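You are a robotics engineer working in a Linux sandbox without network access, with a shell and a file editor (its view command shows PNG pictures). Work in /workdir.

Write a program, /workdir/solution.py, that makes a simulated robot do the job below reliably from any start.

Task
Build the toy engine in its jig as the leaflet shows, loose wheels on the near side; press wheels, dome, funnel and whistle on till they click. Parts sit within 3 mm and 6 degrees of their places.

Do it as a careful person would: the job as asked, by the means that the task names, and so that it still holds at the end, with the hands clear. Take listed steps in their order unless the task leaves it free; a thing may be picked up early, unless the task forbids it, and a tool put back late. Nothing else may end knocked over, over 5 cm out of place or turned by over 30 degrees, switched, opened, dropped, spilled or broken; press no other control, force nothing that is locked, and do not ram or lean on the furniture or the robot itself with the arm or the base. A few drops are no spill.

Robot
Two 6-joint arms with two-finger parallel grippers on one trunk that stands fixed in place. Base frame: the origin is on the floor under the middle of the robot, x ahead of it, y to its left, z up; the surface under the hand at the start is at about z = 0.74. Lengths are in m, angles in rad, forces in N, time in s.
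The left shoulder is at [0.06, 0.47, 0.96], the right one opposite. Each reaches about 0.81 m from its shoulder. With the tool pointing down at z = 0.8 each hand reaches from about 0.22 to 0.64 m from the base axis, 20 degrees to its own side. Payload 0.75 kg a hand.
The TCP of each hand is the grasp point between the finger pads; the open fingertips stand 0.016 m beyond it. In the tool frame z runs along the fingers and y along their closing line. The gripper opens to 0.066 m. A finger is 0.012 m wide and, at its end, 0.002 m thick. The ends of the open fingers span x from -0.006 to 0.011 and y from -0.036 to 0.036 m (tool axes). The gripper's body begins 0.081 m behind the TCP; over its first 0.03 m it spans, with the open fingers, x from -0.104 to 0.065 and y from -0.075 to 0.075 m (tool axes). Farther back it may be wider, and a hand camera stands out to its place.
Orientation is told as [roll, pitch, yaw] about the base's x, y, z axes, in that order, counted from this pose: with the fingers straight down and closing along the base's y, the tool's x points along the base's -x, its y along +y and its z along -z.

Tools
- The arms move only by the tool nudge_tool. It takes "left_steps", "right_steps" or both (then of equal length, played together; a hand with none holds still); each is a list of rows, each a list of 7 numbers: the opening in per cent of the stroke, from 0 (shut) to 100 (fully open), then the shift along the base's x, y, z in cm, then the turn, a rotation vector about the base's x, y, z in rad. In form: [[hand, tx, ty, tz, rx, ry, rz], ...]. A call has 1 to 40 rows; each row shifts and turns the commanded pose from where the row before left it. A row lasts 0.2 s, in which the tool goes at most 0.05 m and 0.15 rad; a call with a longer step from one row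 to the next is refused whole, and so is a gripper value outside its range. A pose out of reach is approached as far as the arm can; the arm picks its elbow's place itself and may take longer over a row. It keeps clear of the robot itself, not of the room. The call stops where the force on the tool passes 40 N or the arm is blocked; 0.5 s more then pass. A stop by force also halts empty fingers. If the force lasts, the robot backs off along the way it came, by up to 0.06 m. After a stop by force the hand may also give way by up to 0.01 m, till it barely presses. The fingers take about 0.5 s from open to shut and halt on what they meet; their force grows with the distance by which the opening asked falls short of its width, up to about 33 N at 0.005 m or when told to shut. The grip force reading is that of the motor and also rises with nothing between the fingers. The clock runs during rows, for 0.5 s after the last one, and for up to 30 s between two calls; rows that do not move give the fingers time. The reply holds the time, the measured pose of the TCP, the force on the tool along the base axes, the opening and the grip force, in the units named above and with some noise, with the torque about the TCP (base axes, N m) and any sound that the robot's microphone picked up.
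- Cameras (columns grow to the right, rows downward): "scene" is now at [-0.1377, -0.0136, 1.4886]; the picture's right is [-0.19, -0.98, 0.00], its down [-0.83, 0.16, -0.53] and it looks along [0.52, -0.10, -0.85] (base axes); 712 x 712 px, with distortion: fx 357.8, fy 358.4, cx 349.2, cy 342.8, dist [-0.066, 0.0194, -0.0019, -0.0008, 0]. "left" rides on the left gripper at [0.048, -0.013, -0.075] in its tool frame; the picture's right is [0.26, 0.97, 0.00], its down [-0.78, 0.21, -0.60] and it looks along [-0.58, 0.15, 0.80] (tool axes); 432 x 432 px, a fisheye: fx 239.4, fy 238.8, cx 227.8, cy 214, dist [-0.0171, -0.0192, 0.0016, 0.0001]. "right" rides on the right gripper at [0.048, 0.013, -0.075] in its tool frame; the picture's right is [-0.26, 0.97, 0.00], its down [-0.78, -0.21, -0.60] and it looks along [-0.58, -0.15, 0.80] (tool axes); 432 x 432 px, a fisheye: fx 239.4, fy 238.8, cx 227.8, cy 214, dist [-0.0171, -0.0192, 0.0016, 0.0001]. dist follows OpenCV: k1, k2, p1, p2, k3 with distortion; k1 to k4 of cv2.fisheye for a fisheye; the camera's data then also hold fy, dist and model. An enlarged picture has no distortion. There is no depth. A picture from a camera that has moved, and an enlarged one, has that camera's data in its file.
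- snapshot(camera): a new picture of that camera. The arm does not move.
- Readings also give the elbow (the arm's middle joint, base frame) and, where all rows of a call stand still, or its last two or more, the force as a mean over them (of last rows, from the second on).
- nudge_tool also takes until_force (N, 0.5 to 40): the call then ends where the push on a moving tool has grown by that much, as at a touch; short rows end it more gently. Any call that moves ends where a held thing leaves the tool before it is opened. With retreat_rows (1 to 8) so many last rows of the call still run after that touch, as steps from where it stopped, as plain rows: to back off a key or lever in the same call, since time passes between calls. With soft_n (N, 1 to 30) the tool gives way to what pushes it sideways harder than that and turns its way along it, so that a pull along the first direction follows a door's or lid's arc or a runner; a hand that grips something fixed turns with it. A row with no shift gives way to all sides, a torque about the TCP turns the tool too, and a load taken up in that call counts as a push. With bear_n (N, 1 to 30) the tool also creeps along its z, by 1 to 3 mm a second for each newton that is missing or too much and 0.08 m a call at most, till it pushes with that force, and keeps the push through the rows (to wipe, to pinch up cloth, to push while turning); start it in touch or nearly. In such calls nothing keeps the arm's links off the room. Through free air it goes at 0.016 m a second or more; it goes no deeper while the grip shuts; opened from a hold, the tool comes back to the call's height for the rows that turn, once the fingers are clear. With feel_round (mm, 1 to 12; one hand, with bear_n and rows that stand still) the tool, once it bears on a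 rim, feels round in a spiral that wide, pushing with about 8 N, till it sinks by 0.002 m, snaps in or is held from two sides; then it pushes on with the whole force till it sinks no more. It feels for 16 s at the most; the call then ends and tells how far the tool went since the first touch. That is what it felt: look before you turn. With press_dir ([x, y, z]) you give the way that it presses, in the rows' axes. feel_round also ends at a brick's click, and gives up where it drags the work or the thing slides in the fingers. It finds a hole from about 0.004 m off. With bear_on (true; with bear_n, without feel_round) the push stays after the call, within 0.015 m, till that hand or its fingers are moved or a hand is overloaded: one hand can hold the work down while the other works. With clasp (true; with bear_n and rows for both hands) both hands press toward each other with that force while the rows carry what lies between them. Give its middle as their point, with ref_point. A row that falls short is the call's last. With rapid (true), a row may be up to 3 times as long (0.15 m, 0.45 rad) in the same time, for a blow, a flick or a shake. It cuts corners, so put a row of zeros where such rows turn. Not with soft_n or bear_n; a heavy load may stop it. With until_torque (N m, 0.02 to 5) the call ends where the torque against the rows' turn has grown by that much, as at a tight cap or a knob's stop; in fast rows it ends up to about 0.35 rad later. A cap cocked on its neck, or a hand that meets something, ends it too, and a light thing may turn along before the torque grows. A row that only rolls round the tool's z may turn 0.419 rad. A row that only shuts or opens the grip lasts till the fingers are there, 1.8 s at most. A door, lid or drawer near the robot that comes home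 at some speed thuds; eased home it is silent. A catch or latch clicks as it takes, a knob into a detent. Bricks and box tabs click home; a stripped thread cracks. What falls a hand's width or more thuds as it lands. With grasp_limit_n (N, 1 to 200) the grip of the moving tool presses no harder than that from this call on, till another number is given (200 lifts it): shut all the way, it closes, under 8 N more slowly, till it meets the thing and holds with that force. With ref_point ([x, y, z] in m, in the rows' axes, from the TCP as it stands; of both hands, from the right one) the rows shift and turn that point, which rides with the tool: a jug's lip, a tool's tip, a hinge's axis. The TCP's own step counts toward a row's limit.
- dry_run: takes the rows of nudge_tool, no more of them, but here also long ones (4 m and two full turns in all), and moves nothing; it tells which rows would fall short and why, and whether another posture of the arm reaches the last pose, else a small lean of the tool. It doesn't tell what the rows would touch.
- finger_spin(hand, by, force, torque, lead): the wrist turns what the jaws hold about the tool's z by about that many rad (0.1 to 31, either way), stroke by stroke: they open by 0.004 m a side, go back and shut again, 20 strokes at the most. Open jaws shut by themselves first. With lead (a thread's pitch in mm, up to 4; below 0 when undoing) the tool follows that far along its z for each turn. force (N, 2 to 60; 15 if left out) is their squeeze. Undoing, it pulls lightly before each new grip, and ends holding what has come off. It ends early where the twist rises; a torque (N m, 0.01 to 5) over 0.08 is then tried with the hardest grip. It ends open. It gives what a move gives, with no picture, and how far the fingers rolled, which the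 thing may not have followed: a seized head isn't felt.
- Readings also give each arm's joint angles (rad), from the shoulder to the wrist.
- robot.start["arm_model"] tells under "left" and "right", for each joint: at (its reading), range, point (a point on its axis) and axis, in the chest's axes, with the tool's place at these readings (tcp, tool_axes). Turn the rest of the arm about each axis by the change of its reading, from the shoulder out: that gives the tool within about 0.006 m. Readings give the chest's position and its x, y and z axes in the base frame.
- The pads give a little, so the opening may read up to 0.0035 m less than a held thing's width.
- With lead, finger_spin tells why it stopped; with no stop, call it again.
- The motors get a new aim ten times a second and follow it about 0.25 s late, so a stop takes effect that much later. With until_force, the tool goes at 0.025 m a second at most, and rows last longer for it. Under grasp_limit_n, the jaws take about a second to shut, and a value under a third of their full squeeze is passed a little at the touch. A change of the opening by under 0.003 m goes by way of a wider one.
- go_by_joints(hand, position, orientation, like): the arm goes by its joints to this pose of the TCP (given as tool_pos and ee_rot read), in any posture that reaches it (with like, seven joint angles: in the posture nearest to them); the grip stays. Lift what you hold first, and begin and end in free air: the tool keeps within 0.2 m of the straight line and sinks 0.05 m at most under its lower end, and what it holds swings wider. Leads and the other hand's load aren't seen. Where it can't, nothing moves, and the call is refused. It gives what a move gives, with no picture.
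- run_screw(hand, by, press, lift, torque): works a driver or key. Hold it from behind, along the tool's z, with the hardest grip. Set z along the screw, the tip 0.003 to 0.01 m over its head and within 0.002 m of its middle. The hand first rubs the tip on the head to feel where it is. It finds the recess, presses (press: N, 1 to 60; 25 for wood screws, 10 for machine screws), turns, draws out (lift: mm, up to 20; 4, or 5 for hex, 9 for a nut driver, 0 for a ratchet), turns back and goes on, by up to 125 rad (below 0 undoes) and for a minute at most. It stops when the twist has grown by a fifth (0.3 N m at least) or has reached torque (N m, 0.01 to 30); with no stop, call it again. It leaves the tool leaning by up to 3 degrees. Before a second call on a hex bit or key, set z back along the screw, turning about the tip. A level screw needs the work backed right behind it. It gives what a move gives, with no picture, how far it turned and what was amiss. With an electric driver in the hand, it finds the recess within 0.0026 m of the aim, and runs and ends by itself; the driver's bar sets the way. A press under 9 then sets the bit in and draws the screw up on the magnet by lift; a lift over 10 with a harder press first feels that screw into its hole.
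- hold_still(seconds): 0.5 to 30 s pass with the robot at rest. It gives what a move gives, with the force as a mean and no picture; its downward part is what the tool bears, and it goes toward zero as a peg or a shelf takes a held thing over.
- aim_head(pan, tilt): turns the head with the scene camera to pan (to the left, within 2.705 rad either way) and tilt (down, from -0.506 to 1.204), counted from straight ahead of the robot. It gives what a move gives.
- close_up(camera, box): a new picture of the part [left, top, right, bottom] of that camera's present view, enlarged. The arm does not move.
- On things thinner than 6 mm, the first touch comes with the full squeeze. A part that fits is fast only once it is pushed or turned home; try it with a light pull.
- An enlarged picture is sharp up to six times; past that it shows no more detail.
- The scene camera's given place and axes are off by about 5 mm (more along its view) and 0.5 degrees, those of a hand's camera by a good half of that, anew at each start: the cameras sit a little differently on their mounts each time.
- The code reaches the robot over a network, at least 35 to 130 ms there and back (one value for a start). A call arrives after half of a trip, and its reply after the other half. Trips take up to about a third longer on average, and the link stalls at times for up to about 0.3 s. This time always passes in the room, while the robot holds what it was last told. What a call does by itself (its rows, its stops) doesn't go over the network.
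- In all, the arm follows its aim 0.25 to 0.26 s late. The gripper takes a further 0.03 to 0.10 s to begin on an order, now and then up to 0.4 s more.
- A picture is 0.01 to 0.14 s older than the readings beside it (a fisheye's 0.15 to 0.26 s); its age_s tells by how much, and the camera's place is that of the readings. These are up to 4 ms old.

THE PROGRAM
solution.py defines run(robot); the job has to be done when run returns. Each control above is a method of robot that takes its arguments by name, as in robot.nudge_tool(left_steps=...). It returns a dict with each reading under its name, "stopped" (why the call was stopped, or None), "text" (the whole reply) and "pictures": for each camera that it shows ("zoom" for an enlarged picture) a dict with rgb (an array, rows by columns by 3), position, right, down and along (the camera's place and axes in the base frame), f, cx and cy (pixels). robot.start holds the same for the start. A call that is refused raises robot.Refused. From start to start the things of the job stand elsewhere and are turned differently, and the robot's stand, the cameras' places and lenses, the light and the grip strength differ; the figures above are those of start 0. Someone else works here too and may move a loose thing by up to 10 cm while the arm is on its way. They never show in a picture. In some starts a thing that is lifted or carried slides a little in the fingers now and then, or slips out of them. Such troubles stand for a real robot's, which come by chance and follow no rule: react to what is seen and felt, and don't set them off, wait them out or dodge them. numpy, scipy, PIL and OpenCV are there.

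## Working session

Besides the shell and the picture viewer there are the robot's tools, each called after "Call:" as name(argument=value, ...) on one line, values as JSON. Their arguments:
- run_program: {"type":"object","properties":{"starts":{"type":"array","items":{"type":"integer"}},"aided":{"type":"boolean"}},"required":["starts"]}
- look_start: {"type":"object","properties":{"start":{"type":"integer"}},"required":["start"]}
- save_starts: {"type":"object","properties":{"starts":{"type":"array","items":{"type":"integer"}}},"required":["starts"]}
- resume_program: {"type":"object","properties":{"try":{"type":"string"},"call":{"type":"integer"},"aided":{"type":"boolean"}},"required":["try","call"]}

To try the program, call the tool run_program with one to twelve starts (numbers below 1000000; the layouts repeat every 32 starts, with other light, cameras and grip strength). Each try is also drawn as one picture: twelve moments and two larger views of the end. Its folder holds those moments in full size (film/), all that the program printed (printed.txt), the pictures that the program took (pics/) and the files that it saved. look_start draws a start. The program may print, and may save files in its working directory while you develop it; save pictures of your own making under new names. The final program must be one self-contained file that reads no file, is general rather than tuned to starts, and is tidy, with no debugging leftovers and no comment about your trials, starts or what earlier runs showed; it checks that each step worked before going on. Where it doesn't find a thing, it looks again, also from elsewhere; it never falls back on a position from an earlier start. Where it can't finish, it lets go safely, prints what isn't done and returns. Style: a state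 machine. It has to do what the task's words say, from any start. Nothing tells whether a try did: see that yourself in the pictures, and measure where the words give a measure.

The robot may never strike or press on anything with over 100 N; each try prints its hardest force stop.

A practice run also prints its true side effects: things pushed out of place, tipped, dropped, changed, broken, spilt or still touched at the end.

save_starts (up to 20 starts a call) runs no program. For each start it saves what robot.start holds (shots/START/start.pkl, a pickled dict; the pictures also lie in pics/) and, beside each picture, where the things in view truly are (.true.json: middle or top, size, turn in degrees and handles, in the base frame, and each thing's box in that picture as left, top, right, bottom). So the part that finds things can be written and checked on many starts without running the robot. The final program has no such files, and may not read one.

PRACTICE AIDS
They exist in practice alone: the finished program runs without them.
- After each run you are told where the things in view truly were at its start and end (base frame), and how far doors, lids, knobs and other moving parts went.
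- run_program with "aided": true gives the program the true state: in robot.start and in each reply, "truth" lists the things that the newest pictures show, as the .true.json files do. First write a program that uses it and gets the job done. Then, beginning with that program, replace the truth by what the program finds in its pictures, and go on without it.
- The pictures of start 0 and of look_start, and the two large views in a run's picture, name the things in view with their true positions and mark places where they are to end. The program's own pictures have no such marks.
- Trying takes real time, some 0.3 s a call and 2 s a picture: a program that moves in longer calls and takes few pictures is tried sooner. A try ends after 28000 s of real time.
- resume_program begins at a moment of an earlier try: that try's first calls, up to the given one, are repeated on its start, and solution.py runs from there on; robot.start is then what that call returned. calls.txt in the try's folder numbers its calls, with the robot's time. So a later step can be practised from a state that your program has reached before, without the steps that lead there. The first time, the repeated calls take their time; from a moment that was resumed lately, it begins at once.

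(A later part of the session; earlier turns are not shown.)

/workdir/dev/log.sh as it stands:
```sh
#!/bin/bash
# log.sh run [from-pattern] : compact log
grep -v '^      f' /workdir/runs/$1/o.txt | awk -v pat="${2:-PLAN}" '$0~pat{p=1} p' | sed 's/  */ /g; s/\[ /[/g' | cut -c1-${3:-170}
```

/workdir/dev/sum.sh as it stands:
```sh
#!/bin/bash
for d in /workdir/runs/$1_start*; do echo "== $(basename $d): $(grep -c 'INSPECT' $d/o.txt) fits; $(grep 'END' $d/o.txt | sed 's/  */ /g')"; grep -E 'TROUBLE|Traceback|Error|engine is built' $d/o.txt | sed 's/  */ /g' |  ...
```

View /workdir/tmp/m.png

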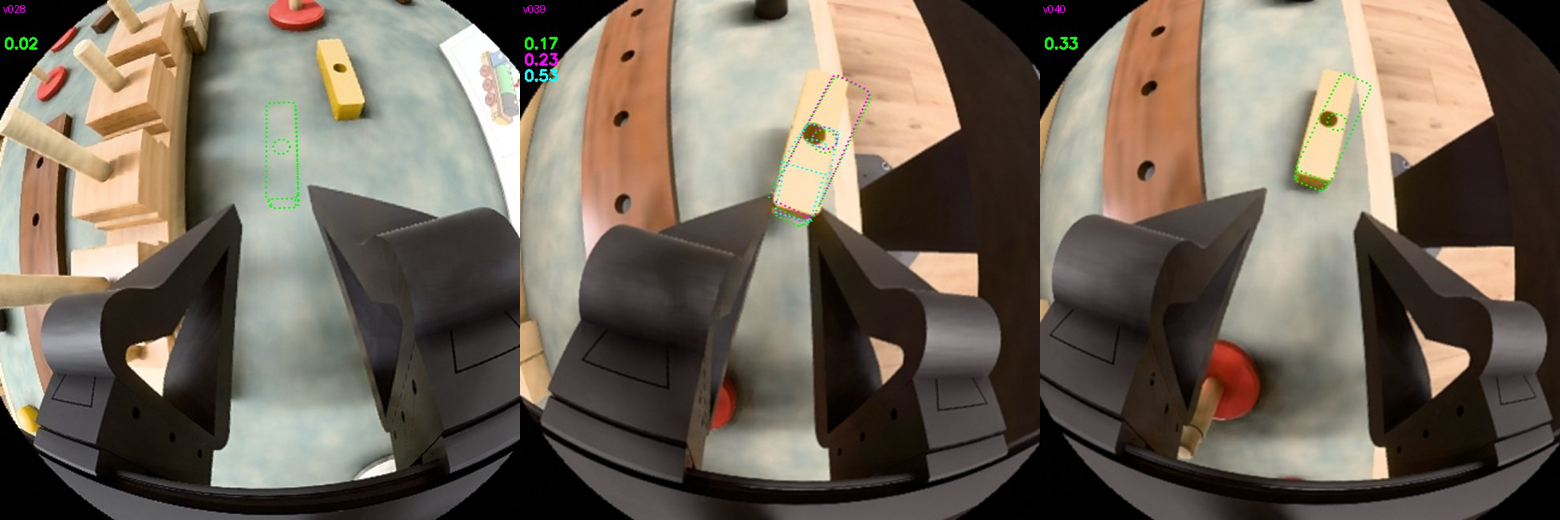

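```bash
cd /workdir; for s in 2 3 5 6 9 10 12 14; do echo -n "$s: "; grep -A3 ' bore ' runs/053_start$s/o.txt | grep ' gap ' | awk '{printf "%s>%s ",$3,$5}'; echo; done; for s in 3 6; do grep -B12 'TROUBLE something holds' runs/053_start$s/o.txt | sed 's/  */ /g' | cut -c1-150; echo; done; dev/log.sh 053_start12 'PLAN.*keeper at -52.*FIT' 130 | grep -v engine | head -40; dev/log.sh 053_start5 'PLAN.*keeper at .52.*FIT' 130 | grep -v engine | head -30
```

```text
2: 
3: 58.3>58.4 48.0>48.0 
5: 55.7>56.0 v118>n 50.6>50.9 
6: 
9: 
10: 55.7>56.1 
12: 50.6>50.1 
14: 58.3>58.0 
1468 adv False n 3 end 66.7 miss [ -1.3 -2.3 -78.9 -19.2 11.2 0.1] lag [1.6 1.4 8.7]
1471 adv False n 3 end 66.7 miss [ -2.4 -1.9 -79. -30.3 17. -0.2] lag [2.2 1.6 8.6]
1478 adv True n 5 end 0.0 miss [ 0.5 0.9 -1.7 3.7 -7.9 -0.6] lag [-1.1 -1. -3.2]
1480 engine v181 0.00/0 none
1480 held v181 0.45 0.95 0.95 n 157 True SLID [ 2.2 -0. -2.5 4.6 179.3 7.7] gap 57.5
1483 engine v182 0.00/0 none
1483 held v182 1.00 n 157 True [ 0. 0. 0. 0.2 -0.5 0.4] gap 57.5
1484 adv True n 1 end 98.5 miss [ -0.7 -0.7 -98. -2.6 5.8 -5.4] lag [ 0.8 0.9 -0. ]
1486 settle n 3 [ 0.1 0.5 -2.7 3.5 1.8 5.3]
1489 adv False n 4 end 91.0 miss [ -2.1 0.1 -93.2 -2.5 9.2 0.3] lag [ 2.2 -0.2 4.9]
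1492 engine v183 0.00/0 none
1492 held v183 1.00 n 156 True [ 0.2 -0. -0.3 1.2 22.5 -0.3] gap 57.5
1494 TROUBLE something holds the right hand up

 670 AX #513 81/0/90 80/0/90 80/1/87 ['fit', 'thread']
 671 AX #514 81/0/90 80/0/90 79/0/90 ['fit', 'thread']
 672 AX #515 81/0/90 80/0/90 79/0/91 ['thread', 'let_go', 'bear']
 674 AX #516 81/0/90 81/0/90 79/0/90 ['thread', 'let_go', 'set_gap']
 674 gap 48.0 -> 47.8
 675 INSPECT call 517 real 752
 675 TRUE the wheel at -52 mm [(array([-5., 5., 0.]), 90, -93.0)]
 676 engine v132 0.73/322 [-0.2 0.2 -0. ]
 676 locate wheel v132 0.97/42 True [-1.8 1.3 -0.5 0. 0. 0. ]
 676 PRESS call 519 real 753
 676 T before flush [(-1, 773, 90), (-30, 772, 90)]
 695 engine v133 0.84/264 [-1. 0.9 0.2]
 697 TROUBLE something holds the right hand up

1550 PLAN s1093 [the keeper at -52 mm] keeper at [506. -457.] right lean 12>12 w 39.6 cost 0.1+1.0 FIT 0s
1550 PICK call 1093 real 1387
1560 locate keeper v187 1.00/46 True [0. -0.9 1.6 -0. -0. 3.8]
1562 locate keeper v188 1.00/58 True [-0. 0.1 -0.2 -0. -0. -1.3]
1564 settle n 0 [0.1 -0.2 0.6 0.8 -0. 1.5]
1564 settle n 1 [0.3 1. -0.7 0.9 0.9 3.7]
1566 gap 0.0 -> 38.8
1568 FIT call 1105 real 1397
1579 held v189 0.86 n 56 True [0.4 0.7 0.1 -0.5 0.7 -6.7] gap 38.8
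1581 held v190 0.84 0.80 0.85 n 54 True [0.4 0.7 0.3 0.4 4.7 -7.5] gap 38.8
1583 adv True n 1 end 21.5 miss [0.1 0.8 -19.9 -1.9 -3.4 -11.2] lag [0.5 -0.6 -0.6]
1585 settle n 3 [-0.5 0.7 2.1 1.9 0. 5.1]
1587 adv False n 2 end 14.0 miss [-0.2 0.6 -19.2 3.5 2.7 -3.5] lag [0.7 -1.2 2.9]
1588 bear [-0. -0. -3.5] moved [-0. -0.1 -0. ] F [9.4, 9.1, -1.3]
1605 held v191 0.65 0.55 0.67 n 50 True [0.4 0.7 0.3 0.4 4.7 -7.5] gap 38.8
1608 settle n 3 [1.1 0.6 1.5 5.7 -7.3 5.8]
1611 adv False n 3 end 14.0 miss [0.1 -0.5 -18.7 0.2 -0.9 -1.9] lag [-0.1 0.4 4.3]
1612 bear [-0. -0. -3.5] moved [-1. -0.4 0. ] F [10.2, 9.5, 0.2]
1629 held v192 0.78 0.76 0.95 n 48 True SLID [-1.9 -0.9 0.1 21.7 -124.8 5.8] gap 38.8
1632 held v193 0.79 0.81 0.42 n 57 True [0. 0. 0. 0. 0. 0.] gap 38.8
1633 adv True n 1 end 21.5 miss [-0.4 1.2 -21.6 -0.3 0.7 -0.7] lag [-0.2 -0.3 -0.3]
1636 settle n 3 [1. -0.2 1.8 1.4 -1.2 -2.9]
1639 adv False n 4 end 14.0 miss [-0.3 -1.3 -18.5 -8.6 3.8 2.4] lag [0.5 0.8 3.6]
1640 bear [-0. -0. -3.5] moved [-0.4 -0.3 -0. ] F [-6.2, -5.3, 4.3]
1657 held v194 0.74 0.77 0.64 n 51 True [0. 0. 0. 0. 0. 0.] gap 38.8
1660 settle n 3 [-0.6 0.8 1.3 1.4 0.7 4.2]
1664 adv False n 4 end 14.0 miss [-0.2 -1.4 -18.2 -8.5 0.8 0.3] lag [0.2 1.1 4.6]
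1665 bear [-0. -0. -3.5] moved [-0.4 -0.3 -0.2] F [3.1, 2.4, 0.2]
1685 adv True n 6 end 0.0 miss [2.1 2. 0.4 6.7 -7. -1.5] lag [-1.2 -1.2 -3.9]
1687 held v195 0.82 0.84 0.72 n 51 True [-2.8 0.1 1.6 2.6 -67.7 -4. ] gap 38.8
1689 held v196 0.90 n 47 True [-2.6 0.3 1.4 -2.7 -63.7 -2. ] gap 38.8
1692 adv True n 2 end 21.5 miss [-0. -0. -19.4 -6.7 0.7 -7. ] lag [0.6 0.4 1.3]
1692 settle n 0 [-0. -0. 1.6 -6.7 0.7 -7. ]
1696 adv False n 5 end 14.0 miss [-2.1 -1.1 -16.1 -10.5 8. 0.3] lag [2.1 1.1 7.6]
1697 bear [-0. -0. -3.5] moved [-0.2 0.4 0.8] F [-0.5, 0.5, -1.8]
1713 adv True n 1 end 0.0 miss [-0.1 -0.1 0.3 -0.4 0.3 -0.4] lag [-0.1 2. 1.4]
1715 held v197 0.91 n 47 True [-2.7 0.2 1.4 0.7 -66.8 -2.1] gap 38.8
1716 adv True n 1 end 21.5 miss [-1.1 1.2 -21.5 -2. -1.6 -1.2] lag [0.7 -1.4 -0.1]
1719 settle n 3 [0.3 -1. 1. -1.7 -1.4 2.9]
1724 adv False n 6 end 14.0 miss [-0.7 0.1 -15.6 -6.6 -4.4 5.5] lag [0.7 -0.2 5.8]
 956 PLAN s744 [the keeper at +52 mm] keeper at [241. 176.] left lean 12>12 w 39.6 cost 0.2+1.1 FIT 3s
 956 PICK call 744 real 948
 967 locate keeper v160 0.96/46 True [-0.1 -0.4 2.3 0. -0. 16.6]
 969 locate keeper v161 0.93/59 True [-0.1 0. -0.1 -0. -0. -5.8]
 970 settle n 0 [-0.1 -0.5 -0.4 4.9 4.4 2.4]
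 971 settle n 1 [-0.2 -0.7 0.6 6.5 2.9 -7.5]
 973 gap 0.0 -> 38.9
 974 FIT call 756 real 959
 989 held v162 0.77 0.79 0.77 n 46 True [0. 0. 0. 0. 0. 0.] gap 38.9
 992 held v163 0.75 0.75 0.76 n 46 True [0. 0. 0. 0. 0. 0.] gap 38.9
 993 adv True n 1 end 21.5 miss [0.7 -0.6 -18.3 -7.8 -0.5 -0.1] lag [-0.7 0.5 -3.1]
 995 settle n 3 [-0.1 0.5 2.3 -0.8 -1.2 -0.3]
 998 adv False n 4 end 14.0 miss [-0.2 0.1 -17.5 0.8 -2.2 -1.4] lag [-0.2 -0.5 3.4]
1000 bear [-0. -0. -3.5] moved [0.1 -0.1 0.3] F [3.7, -3.8, 8.3]
1006 AX #782 29/0/90 30/0/90 30/0/90 ['fit', 'fit', 'lower']
1010 AX #787 30/0/90 30/0/90 30/0/90 ['fit', 'lower', 'advance']
1011 adv True n 2 end 14.0 miss [-1.2 1.5 -14.2 -1. 6.3 13.1] lag [0.3 -0.4 1. ]
1012 adv True n 1 end 9.5 miss [0.3 1.2 -7.8 -4.1 0.2 7.2] lag [-0.4 -0.4 -0.7]
1015 gap 59.0 -> 58.6
1016 INSPECT call 792 real 996
1016 TRUE the keeper at +52 mm [(array([4., -12., -0.]), 0, 90.0)]
1017 locate keeper v164 0.97/30 False [0. 0. 0. 0. 0. 0.]
1017 locate keeper v164 0.96/33 False [0. 0. 0. 0. 0. 0.]
1017 TROUBLE the keeper at +52 mm does not show in its place
1017 RECOVER call 794 real 998
1017 SURVEY call 794 real 998
1025 locate keeper v166 0.98/32 True [-0.7 0.5 -0.5 0. 0. 0. ]
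1025 review: unsecured ['the keeper at +52 mm']
1025 survey missing [] fallen []
1025 PRESS call 804 real 1011
```

```bash
cd /workdir; ls; wc src/*; ls runs | tail -15
```

```text
dev
pics
runs
shots
solution.py
src
start0
tmp
    90    322   2375 src/a_math.py
   160    997   8369 src/b_shape.py
   190   1530  10367 src/c_parts.py
   285   1977  16441 src/d_vision.py
   320   2041  16386 src/e_arm.py
   216   1298  11039 src/f_world.py
   479   3463  27342 src/g_plan.py
   210   1407  12368 src/h_eyes.py
   419   2658  23053 src/i_hands.py
   139    490   5422 src/j_job.py
  2508  16183 133162 total
051_start14
051_start4
051_start8
052_start14
052_start8
053_start1
053_start10
053_start12
053_start14
053_start2
053_start3
053_start5
053_start6
053_start8
053_start9
```

```bash
cd /workdir; sed -n 1,420p src/j_job.py
```

```text
# ----------------------------------------------------------------------------- the job

SETBACKS_A_STEP = 8
PINCH_FORCES = ((12, 9), (18, 14), (22, 16))


class Job:
    """The state machine: each state does one thing, checks it, and returns the next state."""

    def __init__(self, robot):
        self.link, self.world = Link(robot), World()
        calibration = Calibration(np.array([0.48, 0, TABLE + 0.04]))
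        self.arms = [Arm(self.link, hand, calibration) for hand in HANDS]
        self.eyes = Eyes(self.link, self.world)
        self.hands = Hands(self.link, self.eyes, self.arms, self.world)
        self.plan, self.unsure, self.setbacks = None, False, Counter()

    def run(self, state):
        while state:
            try:
                state = state()
            except Trouble as trouble:
                print(f"Setback: {trouble}.")
                self.setbacks[self.world.next_step] += 1
                state = self.recover if self.setbacks[self.world.next_step] <= SETBACKS_A_STEP else self.give_up

    def start(self):
        """Clears the view and finds the jig, turning the head if need be, and then the parts."""
        for arm in self.arms:
            arm.swing(arm.reach(PARKING[arm.hand]))
        for pan in (None, 0.0, 0.3, -0.3):
            if pan is not None:
                self.link.call("aim_head", pan=pan, tilt=1.0)
            if self.eyes.find_jig():
                self.eyes.survey(fallen=False)
                return self.calibrate
        self.world.jig = None
        raise Trouble("the jig is not to be seen")

    def calibrate(self):
        for arm in self.arms[::-1]:
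            if arm not in self.hands.calibrated:
                self.hands.calibrate(arm)
        self.hands.sweep(fallen=False)
        return self.choose

    def choose(self):
        world, step = self.world, self.world.next_step
        if len(self.hands.calibrated) < len(self.arms):
            return self.calibrate
        if any(thing.astray for thing in world.things):
            return self.push_back
        if self.unsure:
            return self.survey
        if world.unsecured() and not any(map(world.lacks, STEPS[:6])):
            return self.press
        if step is None:
            return self.finish
        self.plan = (step is STEPS[0] or step.kind is PLATE) and plan_ahead(world, self.arms) or plan_step(world, self.arms, step)
        if not self.plan:
            for thing in world.loose_things():
                thing.doubted |= thing.kind is step.kind
            raise Trouble(f"there is no way to fit {step}")
        return self.pick

    def pick(self):
        if not self.hands.grasp(self.plan.thing, self.plan.pick):
            return self.choose
        self.hands.withdraw()
        return self.fit if self.plan.step else self.rake if self.plan.raked else self.set_down

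    def set_down(self):
        self.hands.set_down(self.plan.put)
        return self.choose

    def rake(self):
        self.hands.rake(self.plan)
        return self.survey

    def fit(self):
        (self.hands.thread if self.plan.step.kind is WHEEL else self.hands.fit)(self.plan.step, self.plan.put)
        return self.inspect

    def inspect(self):
        self.hands.inspect(self.plan.thing)
        return self.choose

    def push_back(self):
        self.hands.push_flush(first(thing for thing in self.world.things if thing.astray))
        return self.choose

    def press(self):
        """Presses home a part that has not clicked or is not right down, harder at each try."""
        thing = self.world.unsecured()[0]
        thing.presses += 1
        if thing.kind is WHEEL:
            self.hands.push_flush(self.world.in_line(AXLE, thing.step))
            self.hands.pinch(thing, *PINCH_FORCES[min(thing.presses, len(PINCH_FORCES)) - 1])
        else:
            self.hands.push_down(thing)
        if not thing.home and thing.presses > 1:
            raise Trouble(f"{thing.step} does not go home")
        return self.choose

    def survey(self):
        self.hands.park()
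        self.eyes.survey(fallen=True)
        self.hands.sweep(fallen=True)
        if (step := self.world.next_step) and step.kind in self.world.missing():
            self.hands.park()
            self.eyes.sight_lost(step)
        self.unsure = False
        return self.choose

    def recover(self):
        """Backs the hand out, and puts down what it still holds."""
        if self.world.jig is None:
            return self.start
        self.unsure = True
        self.hands.unload()
        return self.choose

    def finish(self):
        self.hands.park()
        view = self.eyes.engine_view(self.eyes.head_view())
        unseen = [str(thing.step) for thing in self.world.things if thing.kind in (WHEEL, *CAPS) and not self.eyes.sight_seated(view, thing)]
        print("The engine is built." if not unseen else f"All is fitted, but the last picture does not confirm {', '.join(unseen)}.")

    def give_up(self):
        """Lets go safely and tells what is not done."""
        for action in (self.hands.unload, self.hands.unload, self.hands.park) if self.world.jig is not None else ():
            with contextlib.suppress(Trouble):
                action()
        print("Not done:", ", ".join(str(step) for step in STEPS if self.world.lacks(step) or not self.world.part_of(step).home))


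def run(robot):
    job = Job(robot)
    job.run(job.start)
```

```bash
cd /workdir; cat src/i_hands.py
```

```text
# ----------------------------------------------------------------------------- handling

RETRY_OFFSETS = np.array([(0, 0, 0), (0, 0, 0), (0, 1.3, 0.012), (0, -1.3, -0.012), (1.3, 0, -0.012), (-1.3, 0, 0.012)]) * (MM, MM, 1)


class Load:
    """A part in the fingers. hold is where the hand is seen to be in the part's frame, and taken is where it closed."""

    def __init__(self, arm, thing, grasp, hold):
        self.arm, self.thing, self.grasp, self.hold, self.taken = arm, thing, grasp, hold, hold

    @property
    def place(self):
        return self.arm.tool @ inv(self.hold)

    @property
    def firm(self):
        return -5 * MM < self.arm.gap - self.grasp.width < 3 * MM


class Hands:
    """What the arms can do with the parts. One arm works at a time, while the other is parked."""

    def __init__(self, link, eyes, arms, world):
        self.link, self.eyes, self.arms, self.world = link, eyes, arms, world
        self.calibrated, self.out, self.load, self.way_out = set(), None, None, None

    def along(self, vector):
        """A vector of the jig's frame in the world."""
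        return self.world.jig[:3, :3] @ vector

    def park(self):
        if self.out:
            self.travel(self.out, PARKING[self.out.hand], self.out.opening)
            self.out = None

    def travel(self, arm, tool, opening=0.0):
        """Takes the hand to a pose by a way that clears everything, once the other arm is out of the way."""
        if self.out is not arm:
            self.park()
            self.out = arm
        goal = arm.calibration.joints(arm.hand, tool)
        if not np.isfinite(goal).all():
            raise Trouble(f"a pose is out of the {arm.hand} arm's reach")
        load = self.load.thing.kind.bodies(inv(self.load.hold)) if self.load else []
        cluster = Cluster(hand_bodies(np.eye(4), arm.gap) + (load or finger_bodies(np.eye(4), opening)))
        planner = Planner(self.world, self.arms, self.world.bodies(self.load and self.load.thing))
        self.way_out = None
        for posture in planner.route(arm, cluster, goal, 0.02 if arm in self.calibrated else 0.045):
            if norm(posture - arm.goal) > 0.005:
                arm.swing(posture)
            arm.opening = opening

    def outlooks(self, arm, point, count):
        """Postures, well above everything, in which the hand's camera looks at a point."""
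        random, planner, postures = np.random.default_rng(0), Planner(self.world, self.arms, self.world.bodies()), []
        toward = unit((SHOULDERS[arm.hand] - point) * (1, 1, 0))
        for _ in range(20 * count):
            place = point + toward * random.uniform(0, 0.3) + random.uniform((-0.1, -0.1, 0.12), (0.1, 0.1, 0.26))
            tool = pose(place, rot(np.r_[random.normal(0, 0.45, 2), 0]) @ rot(Z * random.uniform(-np.pi, np.pi)) @ DOWN)
            camera, q = tool @ CAMERA_MOUNTS[arm.hand], arm.reach(tool)
            if strain(q) < 2 and camera[:3, 2] @ unit(point + Z * 0.04 - camera[:3, 3]) > 0.88 and len(postures) < count:
                room, height = planner.clearance(arm, hand_cluster(66), q, 0.05)
                postures += [(q, tool, point - camera[:3, 3])] if room >= 0.05 and height > 0.11 else []
        return postures

    def calibrate(self, arm):
        """Looks at the jig from the postures that tell the most about the arm, and at the fingers."""
        def worth(k):
            distance = norm(postures[k][2])
            noise = np.repeat([distance ** 2 * 0.01, distance * 0.008], 3) ** 2
            return np.linalg.slogdet(arm.calibration.camera_doubt(arm.hand, postures[k][0]) / noise + np.eye(6))[1]

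        postures, seen = self.outlooks(arm, self.world.jig[:3, 3], 150), 0
        for gap in [FULL_GAP, 0.02, 0.04] * 4:
            if seen < 7 and postures:
                self.travel(arm, postures.pop(max(range(len(postures)), key=worth))[1], opening=gap)
                view = self.eyes.hand_view(arm)
                seen += self.eyes.sight_engine(arm, view) is not None
                self.eyes.sight_fingers(arm, view)
        if seen < 4:
            raise Trouble(f"the {arm.hand} hand's camera does not find the jig")
        self.calibrated.add(arm)

    def sweep(self, fallen):
        """Looks over the table with the hands' cameras till all parts are found, first where the head cannot see."""
        jig = self.world.jig[:3, 3]
        for places in ([(-0.2, 0.12), (-0.2, 0.38)], [(0.1, 0.08), (0.12, 0.38), (-0.05, 0.3)]):
            for (arm, side), (x, y) in itertools.product(zip(self.arms, (1, -1)), places):
                point = jig + (x, side * y, 0)
                if self.world.missing() and (postures := self.outlooks(arm, point, 60)):
                    self.travel(arm, min(postures, key=lambda posture: unit(posture[2])[2])[1], opening=FULL_GAP)
                    self.world.things += self.eyes.search(self.eyes.hand_view(arm), point, 0.2, self.world.missing(), fallen)

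    def grasp(self, thing, choice):
        """Closes the fingers on a part. Tells whether it still lay where the choice was made for."""
        arm, grasp, turn = choice.arm, choice.grasp, inv(thing.pose) @ choice.place
        self.travel(arm, shifted(choice.tool @ BACK, Z * 0.025), opening=grasp.opening)
        for doubt, back in ((3 * MM, 0.022), (1 * MM, 0.004)):
            view = self.eyes.hand_view(arm)
            if not self.eyes.locate_loose(arm, view, thing, doubt, 12 * doubt):
                found = self.eyes.search(view, thing.middle, 0.14, [thing.kind], True, without=thing)
                if not found:
                    self.world.things.remove(thing)
                    self.world.ghosts.append(thing)
                    raise Trouble(f"the {thing.kind.name} is not where it was")
                thing.pose = found[0].pose
                self.withdraw()
                return False
            target = thing.pose @ turn @ grasp.tool
            self.way_out = target @ BACK
            arm.glide(target @ pose(-Z * back))
        arm.settle(target @ pose(-Z * back), tolerance(1.5, 1.5, 1.5, 0.03), PADS)
        arm.settle(target, tolerance(1, 1, 0.8, 0.03), PADS)
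        arm.set_gap(0)
        off, closing = difference(inv(thing.pose @ turn) @ arm.tool, grasp.tool), grasp.tool[:3, 1]
        hold = stepped(grasp.tool, np.r_[off[:3] - closing * (off[:3] @ closing), closing * (off[3:] @ closing)])
        load = Load(arm, thing, grasp, hold)
        if not load.firm:
            arm.set_gap(grasp.opening)
            grasp.cost += 1
            raise Trouble(f"the fingers did not close squarely on the {thing.kind.name}")
        self.load, self.way_out = load, shifted(arm.tool, Z * LIFT)
        return True

    def withdraw(self):
        """Takes the hand out of the narrow place where it is, if it is in one."""
        if self.way_out is not None:
            target, self.way_out = self.way_out, None
            self.out.glide(target)

    def let_go(self, relaxed=True):
        """Opens the fingers so far that they keep as clear of the part as of its neighbours."""
        load, arm = self.load, self.load.arm
        planner = Planner(self.world, self.arms, self.world.bodies(load.thing))

        def room(gap):
            cluster = hand_cluster(round(gap / MM))
            return min([(gap - load.grasp.width) / 2] + [planner.obstacles.clearance(cluster, arm.tool @ back, 0.01) + 1 * MM
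                                                         for back in (np.eye(4), BACK)])

        if relaxed:
            arm.relax()
        load.thing.pose = load.place
        self.load, self.way_out = None, arm.tool @ BACK
        arm.set_gap(max(np.linspace(load.grasp.release, min(load.grasp.width + 0.022, FULL_GAP), 8), key=room))
        self.withdraw()

    def look(self, seat=np.eye(4)):
        """Sees how the part is held. Gives its seat on the engine, as the same picture shows it."""
        load, view = self.load, self.eyes.hand_view(self.load.arm)
        load.thing.pose = load.place
        fix = self.eyes.sight_engine(load.arm, view)
        close = self.eyes.enlarged(load.arm.hand, view, load.thing.middle, 0.035) if load.thing.kind is AXLE else view
        if not (load.firm and self.eyes.sight_held(close, load)):
            raise Trouble(f"the {load.thing.kind.name} is not in the fingers as it was")
        return view, seat if fix is None else fix @ seat

    def set_down(self, choice):
        """Lowers the part till the table bears it; from higher up if it does not show how it is held."""
        load, arm = self.load, self.load.arm
        self.travel(arm, pose(Z * 0.035) @ choice.place @ load.hold)
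        doubt = 1.5 * MM if self.eyes.sight_held(self.eyes.hand_view(arm), load) else 0.012
        target = choice.place @ load.hold
        self.way_out = shifted(target, Z * LIFT)
        arm.glide(shifted(target, Z * (4 * MM + 2 * doubt)))
        arm.advance(target, PADS, -Z, -doubt, 2.5 * MM, 2.5 * MM)
        self.let_go()
        load.thing.pose, load.thing.relays = choice.place, load.thing.relays + 1
        if not self.eyes.locate_loose(arm, self.eyes.hand_view(arm), load.thing, 3 * MM, 0.2):
            raise Trouble(f"the {load.thing.kind.name} does not lie as it was set down")

    def unload(self):
        """Backs the hand out and sets down what it holds; a part that has left the fingers counts as missing."""
        self.withdraw()
        load = self.load
        if load and not load.firm:
            self.load = None
            self.world.things.remove(load.thing)
        elif load:
            load.thing.pose = load.place
            plan = plan_unloading(self.world, self.arms, load.thing, Choice(0, load.arm, load.grasp.slid(load.hold), load.place))
            if not plan:
                raise Trouble(f"there is no place to put the {load.thing.kind.name} down")
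            self.set_down(plan.put)

    def rake(self, plan):
        """Pushes a part over the table with the lower end of the footplate, and lays that back."""
        load, arm, thing = self.load, self.load.arm, plan.raked
        self.travel(arm, pose(Z * 0.035) @ plan.put.place @ load.hold)
        self.look()
        start, corners = plan.put.place @ load.hold, apply(plan.put.place, PLATE.corners)
        self.way_out = shifted(start, Z * LIFT)
        thing.relays += 1
        arm.glide(shifted(start, Z * 4 * MM))
        arm.settle(start, tolerance(2, 2, 1.2, 0.03), apply(inv(start), corners[corners[:, 2].argmin()]), tries=4)
        arm.glide(shifted(start, plan.stroke + unit(plan.stroke) * 8 * MM), 0.008)
        self.way_out, thing.pose = shifted(arm.tool, Z * LIFT - unit(plan.stroke) * 0.025), shifted(thing.pose, plan.stroke)
        self.withdraw()
        self.set_down(plan.pick)

    def hover(self, step, choice, offset):
        """Brings the part to an offset from its place. Gives that place, in a turn that suits how it is now held."""
        load = self.load
        for _ in range(3):
            place = pose(-Z * step.short) @ choice.place
            self.travel(load.arm, pose(self.along(offset)) @ place @ load.hold)
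            view, _ = self.look()
            if (np.abs(difference(load.hold, choice.grasp.tool)) < tolerance(2, 2, 2, 0.04)).all():
                break
            planner = Planner(self.world, [load.arm], self.world.bodies(load.thing))
            choices = planner.fits(step, [(load.arm, load.grasp.slid(load.hold))]).ranked(1)
            if not choices:
                raise Trouble(f"the {step.kind.name} has slid too far in the fingers")
            choice = choices[0]
            if norm(difference(pose(-Z * step.short) @ choice.place, place)) < 0.01:
                break
        return view, place

    def fit(self, step, choice):
        """Lowers the part onto the engine, searching a little if it lands on a rim. A cap is then pressed home."""
        load, arm = self.load, self.load.arm
        _, place = self.hover(step, choice, step.aside + Z * (step.catches[0] + 0.012))
        self.way_out, middle = arm.tool, apply(self.world.jig, (0, step.y, step.place[2, 3]))
        self.link.clicked()
        for x, y, turn in RETRY_OFFSETS:
            seated = self.aim(place, self.along(step.aside) + Z * (step.catches[0] + 0.005))
            target, point = motion(np.r_[self.along(step.aside) + (x, y, 0), 0, 0, turn], middle) @ seated, apply(inv(seated), middle)
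            if self.lower(step, target, point):
                break
            arm.relax()
            arm.advance(shifted(arm.tool, Z * (step.catches[0] + arm.miss(target, point)[2])), point, Z, 0, 5 * MM, 8 * MM, gain=0.3)
        else:
            raise Trouble(f"{step} does not go in")
        if step.kind in CAPS:
            load.thing.home = self.press(arm, apply(inv(load.hold), load.thing.kind.middle))
        if step.kind is AXLE:
            self.rest_axle(seated)
        self.let_go(relaxed=step.kind is not AXLE)
        load.thing.pose, load.thing.step = place, step

    def aim(self, place, offset):
        """Holds the part at an offset from its place and looks. Gives the hand's pose that would seat it."""
        load = self.load
        for _ in range(3):
            load.arm.glide(pose(offset) @ place @ load.hold)
            hold = load.hold
            seat = self.look(place)[1]
            if (np.abs(difference(load.hold, hold)) < tolerance(3, 3, 3, 0.04)).all():
                return seat @ load.hold
        raise Trouble(f"the {load.thing.kind.name} keeps sliding in the fingers")

    def lower(self, step, target, point):
        """Goes down past each catch in short strides, easing off where the part binds. Tells whether it got past them all."""
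        arm = self.load.arm

        def descend(height, stride, patience, gain=0.7, enough=0.0):
            return arm.advance(target, point, -Z, height, stride, patience, gain) or -arm.miss(target, point)[2] < enough

        def slide(height, gain):
            for stride in (4 * MM if step.kind is ROOF else 8 * MM, 3 * MM, 3 * MM):
                if descend(height, stride, 8 * MM, gain, enough=height + 2 * MM):
                    return True
                arm.relax()
            return False

        for catch in step.catches:
            if not slide(catch + 2.5 * MM, 0.7):
                return False
            arm.settle(shifted(target, Z * (catch + 2 * MM)), tolerance(0.5, 0.5, 2, 0.008), point, tries=3)
            past = functools.partial(descend, max(catch - 5 * MM, step.short), 2 * MM, 4 * MM, enough=catch - 3.5 * MM)
            if not (past() or step.kind is KEEPER and arm.rub(point, self.along(Y * 1 * MM)) and past(gain=0)):
                return False
        if step.kind is AXLE:
            return slide(3 * MM, 0.3)
        if slide(max(3 * MM, step.short), 0.3):
            descend(step.short or -1.5 * MM, 1.5 * MM, 2.5 * MM, gain=0)
        return True

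    def rest_axle(self, level):
        """An axle only just balances in its slot: its wheel end is laid down first, and drawn lightly against the chassis."""
        arm, across = self.load.arm, self.along(Y)
        dipped = motion(np.r_[Z * 1 * MM - across * (arm.miss(level, PADS)[:3] @ across), across * 3 * DEG], apply(level, PADS)) @ level
        arm.glide(shifted(dipped, self.along(np.array([2.5, 0, 1]) * MM)))
        if arm.advance(dipped, PADS, self.along(-X), 0.4 * MM, 1.5 * MM, 4 * MM, gain=0.5):
            arm.advance(dipped, PADS, self.along(-X), -2.5 * MM, 1.2 * MM, 1.8 * MM, gain=0.5)

    def press(self, arm, point):
        """Bears down harder and harder. Tells whether something has clicked."""
        for force in (5, 9, 14, 20):
            arm.bear(-Z * force, point)
            if self.link.clicked():
                return True
        return False

    def thread(self, step, choice):
        """Slides the wheel onto its axle, which is watched through the wheel's hole, and levels the two."""
        load, arm, axle = self.load, self.load.arm, self.world.in_line(AXLE, step)
        view, place = self.hover(step, choice, np.array([-0.025, 0, 0.042]))
        seen = self.eyes.sight_axle(self.eyes.enlarged(arm.hand, view, apply(axle.pose, Z * 0.06), 0.016), axle, 0.4)
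        turn, way = rot(turn_between(place[:3, 2], axle.pose[:3, 2])) @ place[:3, :3], -axle.pose[:3, 2]

        def miss(distance=0.0):
            """What the hand has to do to hold the wheel's face in line with the axle, at a distance before its end."""
            return arm.miss(pose(apply(axle.pose, Z * (AXLE.height + distance)), turn) @ load.hold, hub)

        def aside():
            return miss()[:3] - way * (miss()[:3] @ way)

        hub, fine = inv(load.hold)[:3, 3], tolerance(0.6, 0.2, 0.2, 0.005)
        self.way_out = pose(apply(axle.pose, Z * (AXLE.height + 0.018)), turn) @ load.hold
        arm.glide(shifted(self.way_out, way * 4 * MM))
        arm.settle(shifted(self.way_out, way * 9 * MM), tolerance(2, 1, 1, 0.015), hub, tries=4)
        for allowed in np.linspace(0.5, 1.4, 10) * MM:
            seen = self.eyes.sight_through_wheel(load, axle, (0.2, 0.8, 1.2)) or seen
            hub = inv(load.hold)[:3, 3]
            if (left := miss()[:3] @ way) < 3.5 * MM and norm(aside()) < allowed and seen:
                break
            arm.steer(miss(max(left - 4 * MM, 2.3 * MM)), hub, fine)
        else:
            raise Trouble(f"{step} does not line up with its axle")
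        start, stride, axle.astray = axle.middle, left + 2.5 * MM, True
        for _ in range(6):
            arm.steer(np.r_[0.7 * aside(), 0, 0, 0], hub, fine, way * stride)
            self.eyes.sight_through_wheel(load, axle, (1.0, 0.4, 0.4))
            depth, stride = -miss()[:3] @ way, 2.3 * MM
            if depth > 7 * MM or (axle.middle - start) @ way > 4.5 * MM or (place - load.place)[:3, 3] @ way < 2.5 * MM:
                break
        if depth < 4.5 * MM:
            raise Trouble(f"{step} does not go onto its axle")
        start = arm.tool
        end = pose(self.along(np.array([-2.3 * MM, (load.place - place)[:3, 3] @ self.along(Y), 0.5 * MM]))) @ place @ load.hold
        for share in (0.5, 1):
            arm.steer(arm.miss(stepped(start, difference(end, start) * share), hub), hub, fine)
        self.let_go()
        load.thing.pose, load.thing.step, axle.pose, axle.astray = place, step, self.world.jig @ axle.step.place, False

    def poke(self, thing, hub, radius, stroke):
        """Pushes a part toward its place with the shut fingers, and stays there. Tells how far short they came to rest."""
        thing.pose = self.world.jig @ thing.step.place
        choice = Planner(self.world, self.arms, self.world.bodies(thing)).pokes(thing, apply(thing.pose, hub), radius, stroke)
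        if not choice:
            return None
        arm, start = choice.arm, shifted(choice.tool, -stroke)
        self.travel(arm, shifted(start, Z * 0.025))
        self.way_out = arm.tool
        self.eyes.sight_engine(arm, self.eyes.hand_view(arm), without=thing)
        arm.glide(shifted(start, Z * 5 * MM))
        arm.settle(start, tolerance(1.5, 1.5, 1, 0.03), PADS, tries=3)
        arm.advance(choice.tool, PADS, unit(stroke), -5 * MM, 3 * MM, 4.5 * MM)
        return arm.miss(choice.tool, PADS)[:3] @ unit(stroke)

    def push_flush(self, axle):
        """Pushes an axle in till its fixed wheel lies against the chassis."""
        stroke, axle.astray = 0.017 if axle.astray else 0.011, False
        if self.poke(axle, np.zeros(3), 0.015, self.along(-X * stroke)) is not None:
            self.out.relax()
            self.out.shift(self.along(X * 4 * MM))
            self.withdraw()

    def push_down(self, thing):
        """Pushes a part down from above, beside the peg if that stands out of it."""
        top = Z * thing.kind.height + X * 0.013 * (thing.kind in (SMOKEBOX, CAB, ROOF))
        high = max(0, thing.middle[2] - apply(self.world.jig @ thing.step.place, thing.kind.middle)[2])
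        self.link.clicked()
        if (short := self.poke(thing, top, 0, -Z * (high + 8 * MM))) is None:
            raise Trouble(f"no hand can get at {thing.step} to press it")
        thing.home = self.press(self.out, PADS) if thing.kind in CAPS else abs(short) < 2.5 * MM
        self.out.relax()
        self.withdraw()
        if short < -3.5 * MM and not thing.home:
            self.world.things.remove(thing)
            raise Trouble(f"the fingers do not feel {thing.step}")

    def pinch(self, wheel, bearing, grip):
        """Presses a wheel onto its axle: one fingertip bears on the far wheel's tread while the other closes on the hub."""
        world, axle = self.world, self.world.in_line(AXLE, wheel.step)
        others = [body for thing in world.things if thing not in (wheel, axle) for body in thing.bodies]
        choice = Planner(world, self.arms, world.fixtures() + [Body(JIG, world.jig)] + others).pinches(wheel.step)
        if not choice:
            raise Trouble(f"no hand can get at {wheel.step} to press it")
        arm, outward, tip = choice.arm, choice.place[:3, 2], inv(choice.grasp.tool)[:3, 3]
        astride = shifted(choice.tool, self.along(-X * 4 * MM))
        self.travel(arm, shifted(astride, outward * 0.028), opening=FULL_GAP)
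        self.way_out = arm.tool
        arm.settle(shifted(astride, outward * 0.028), tolerance(1, 2, 2, 0.02), tip, tries=2)
        arm.advance(astride, tip, -outward, 7 * MM, 5 * MM, 5 * MM)
        view = self.eyes.hand_view(arm)
        self.eyes.sight_engine(arm, view)
        wheel.pose = world.jig @ shifted(wheel.step.place, -X * 2 * MM)
        if not self.eyes.locate(view, wheel, spread_of((2 * MM, 0.4 * MM, 0.4 * MM), 0), 0.5):
            raise Trouble(f"{wheel.step} does not show")
        hub = apply(inv(world.jig) @ wheel.pose, Z * WHEEL.height)[0]
        target = shifted(choice.tool, self.along(X * (hub + 0.0357)))
        arm.settle(shifted(target, outward * 3 * MM), tolerance(0.5, 1, 1, 0.01), tip)
        arm.settle(shifted(target, outward * 0.5 * MM), tolerance(0.4, 0.8, 0.5, 0.01), tip)
        self.link.clicked()
        for force, drag in ((2.5, 2), (5, 4), (8, 5), (bearing, 5.5)):
            arm.bear(-outward * force - self.along(X) * drag, tip)
        arm.set_gap(arm.gap - 6.5 * MM, grip)
        arm.relax()
        arm.set_gap(FULL_GAP)
        self.withdraw()
        wheel.home = axle.home = self.link.clicked()
        if wheel.home:
            wheel.pose = world.jig @ wheel.step.place

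    def inspect(self, thing):
        """Checks, with the hand that has just let go, that a part is on the engine, and whether it is right down."""
        view, level = self.eyes.hand_view(self.out), thing.middle[2]
        self.eyes.sight_engine(self.out, view, without=thing)
        if not (thing.home or self.eyes.sight_seated(view, thing)):
            raise Trouble(f"{thing.step} does not show in its place")
        if thing.kind not in (AXLE, WHEEL, *CAPS):
            thing.home = thing.middle[2] < level + 2.5 * MM
        if thing.home:
            thing.pose = self.world.jig @ thing.step.place
```

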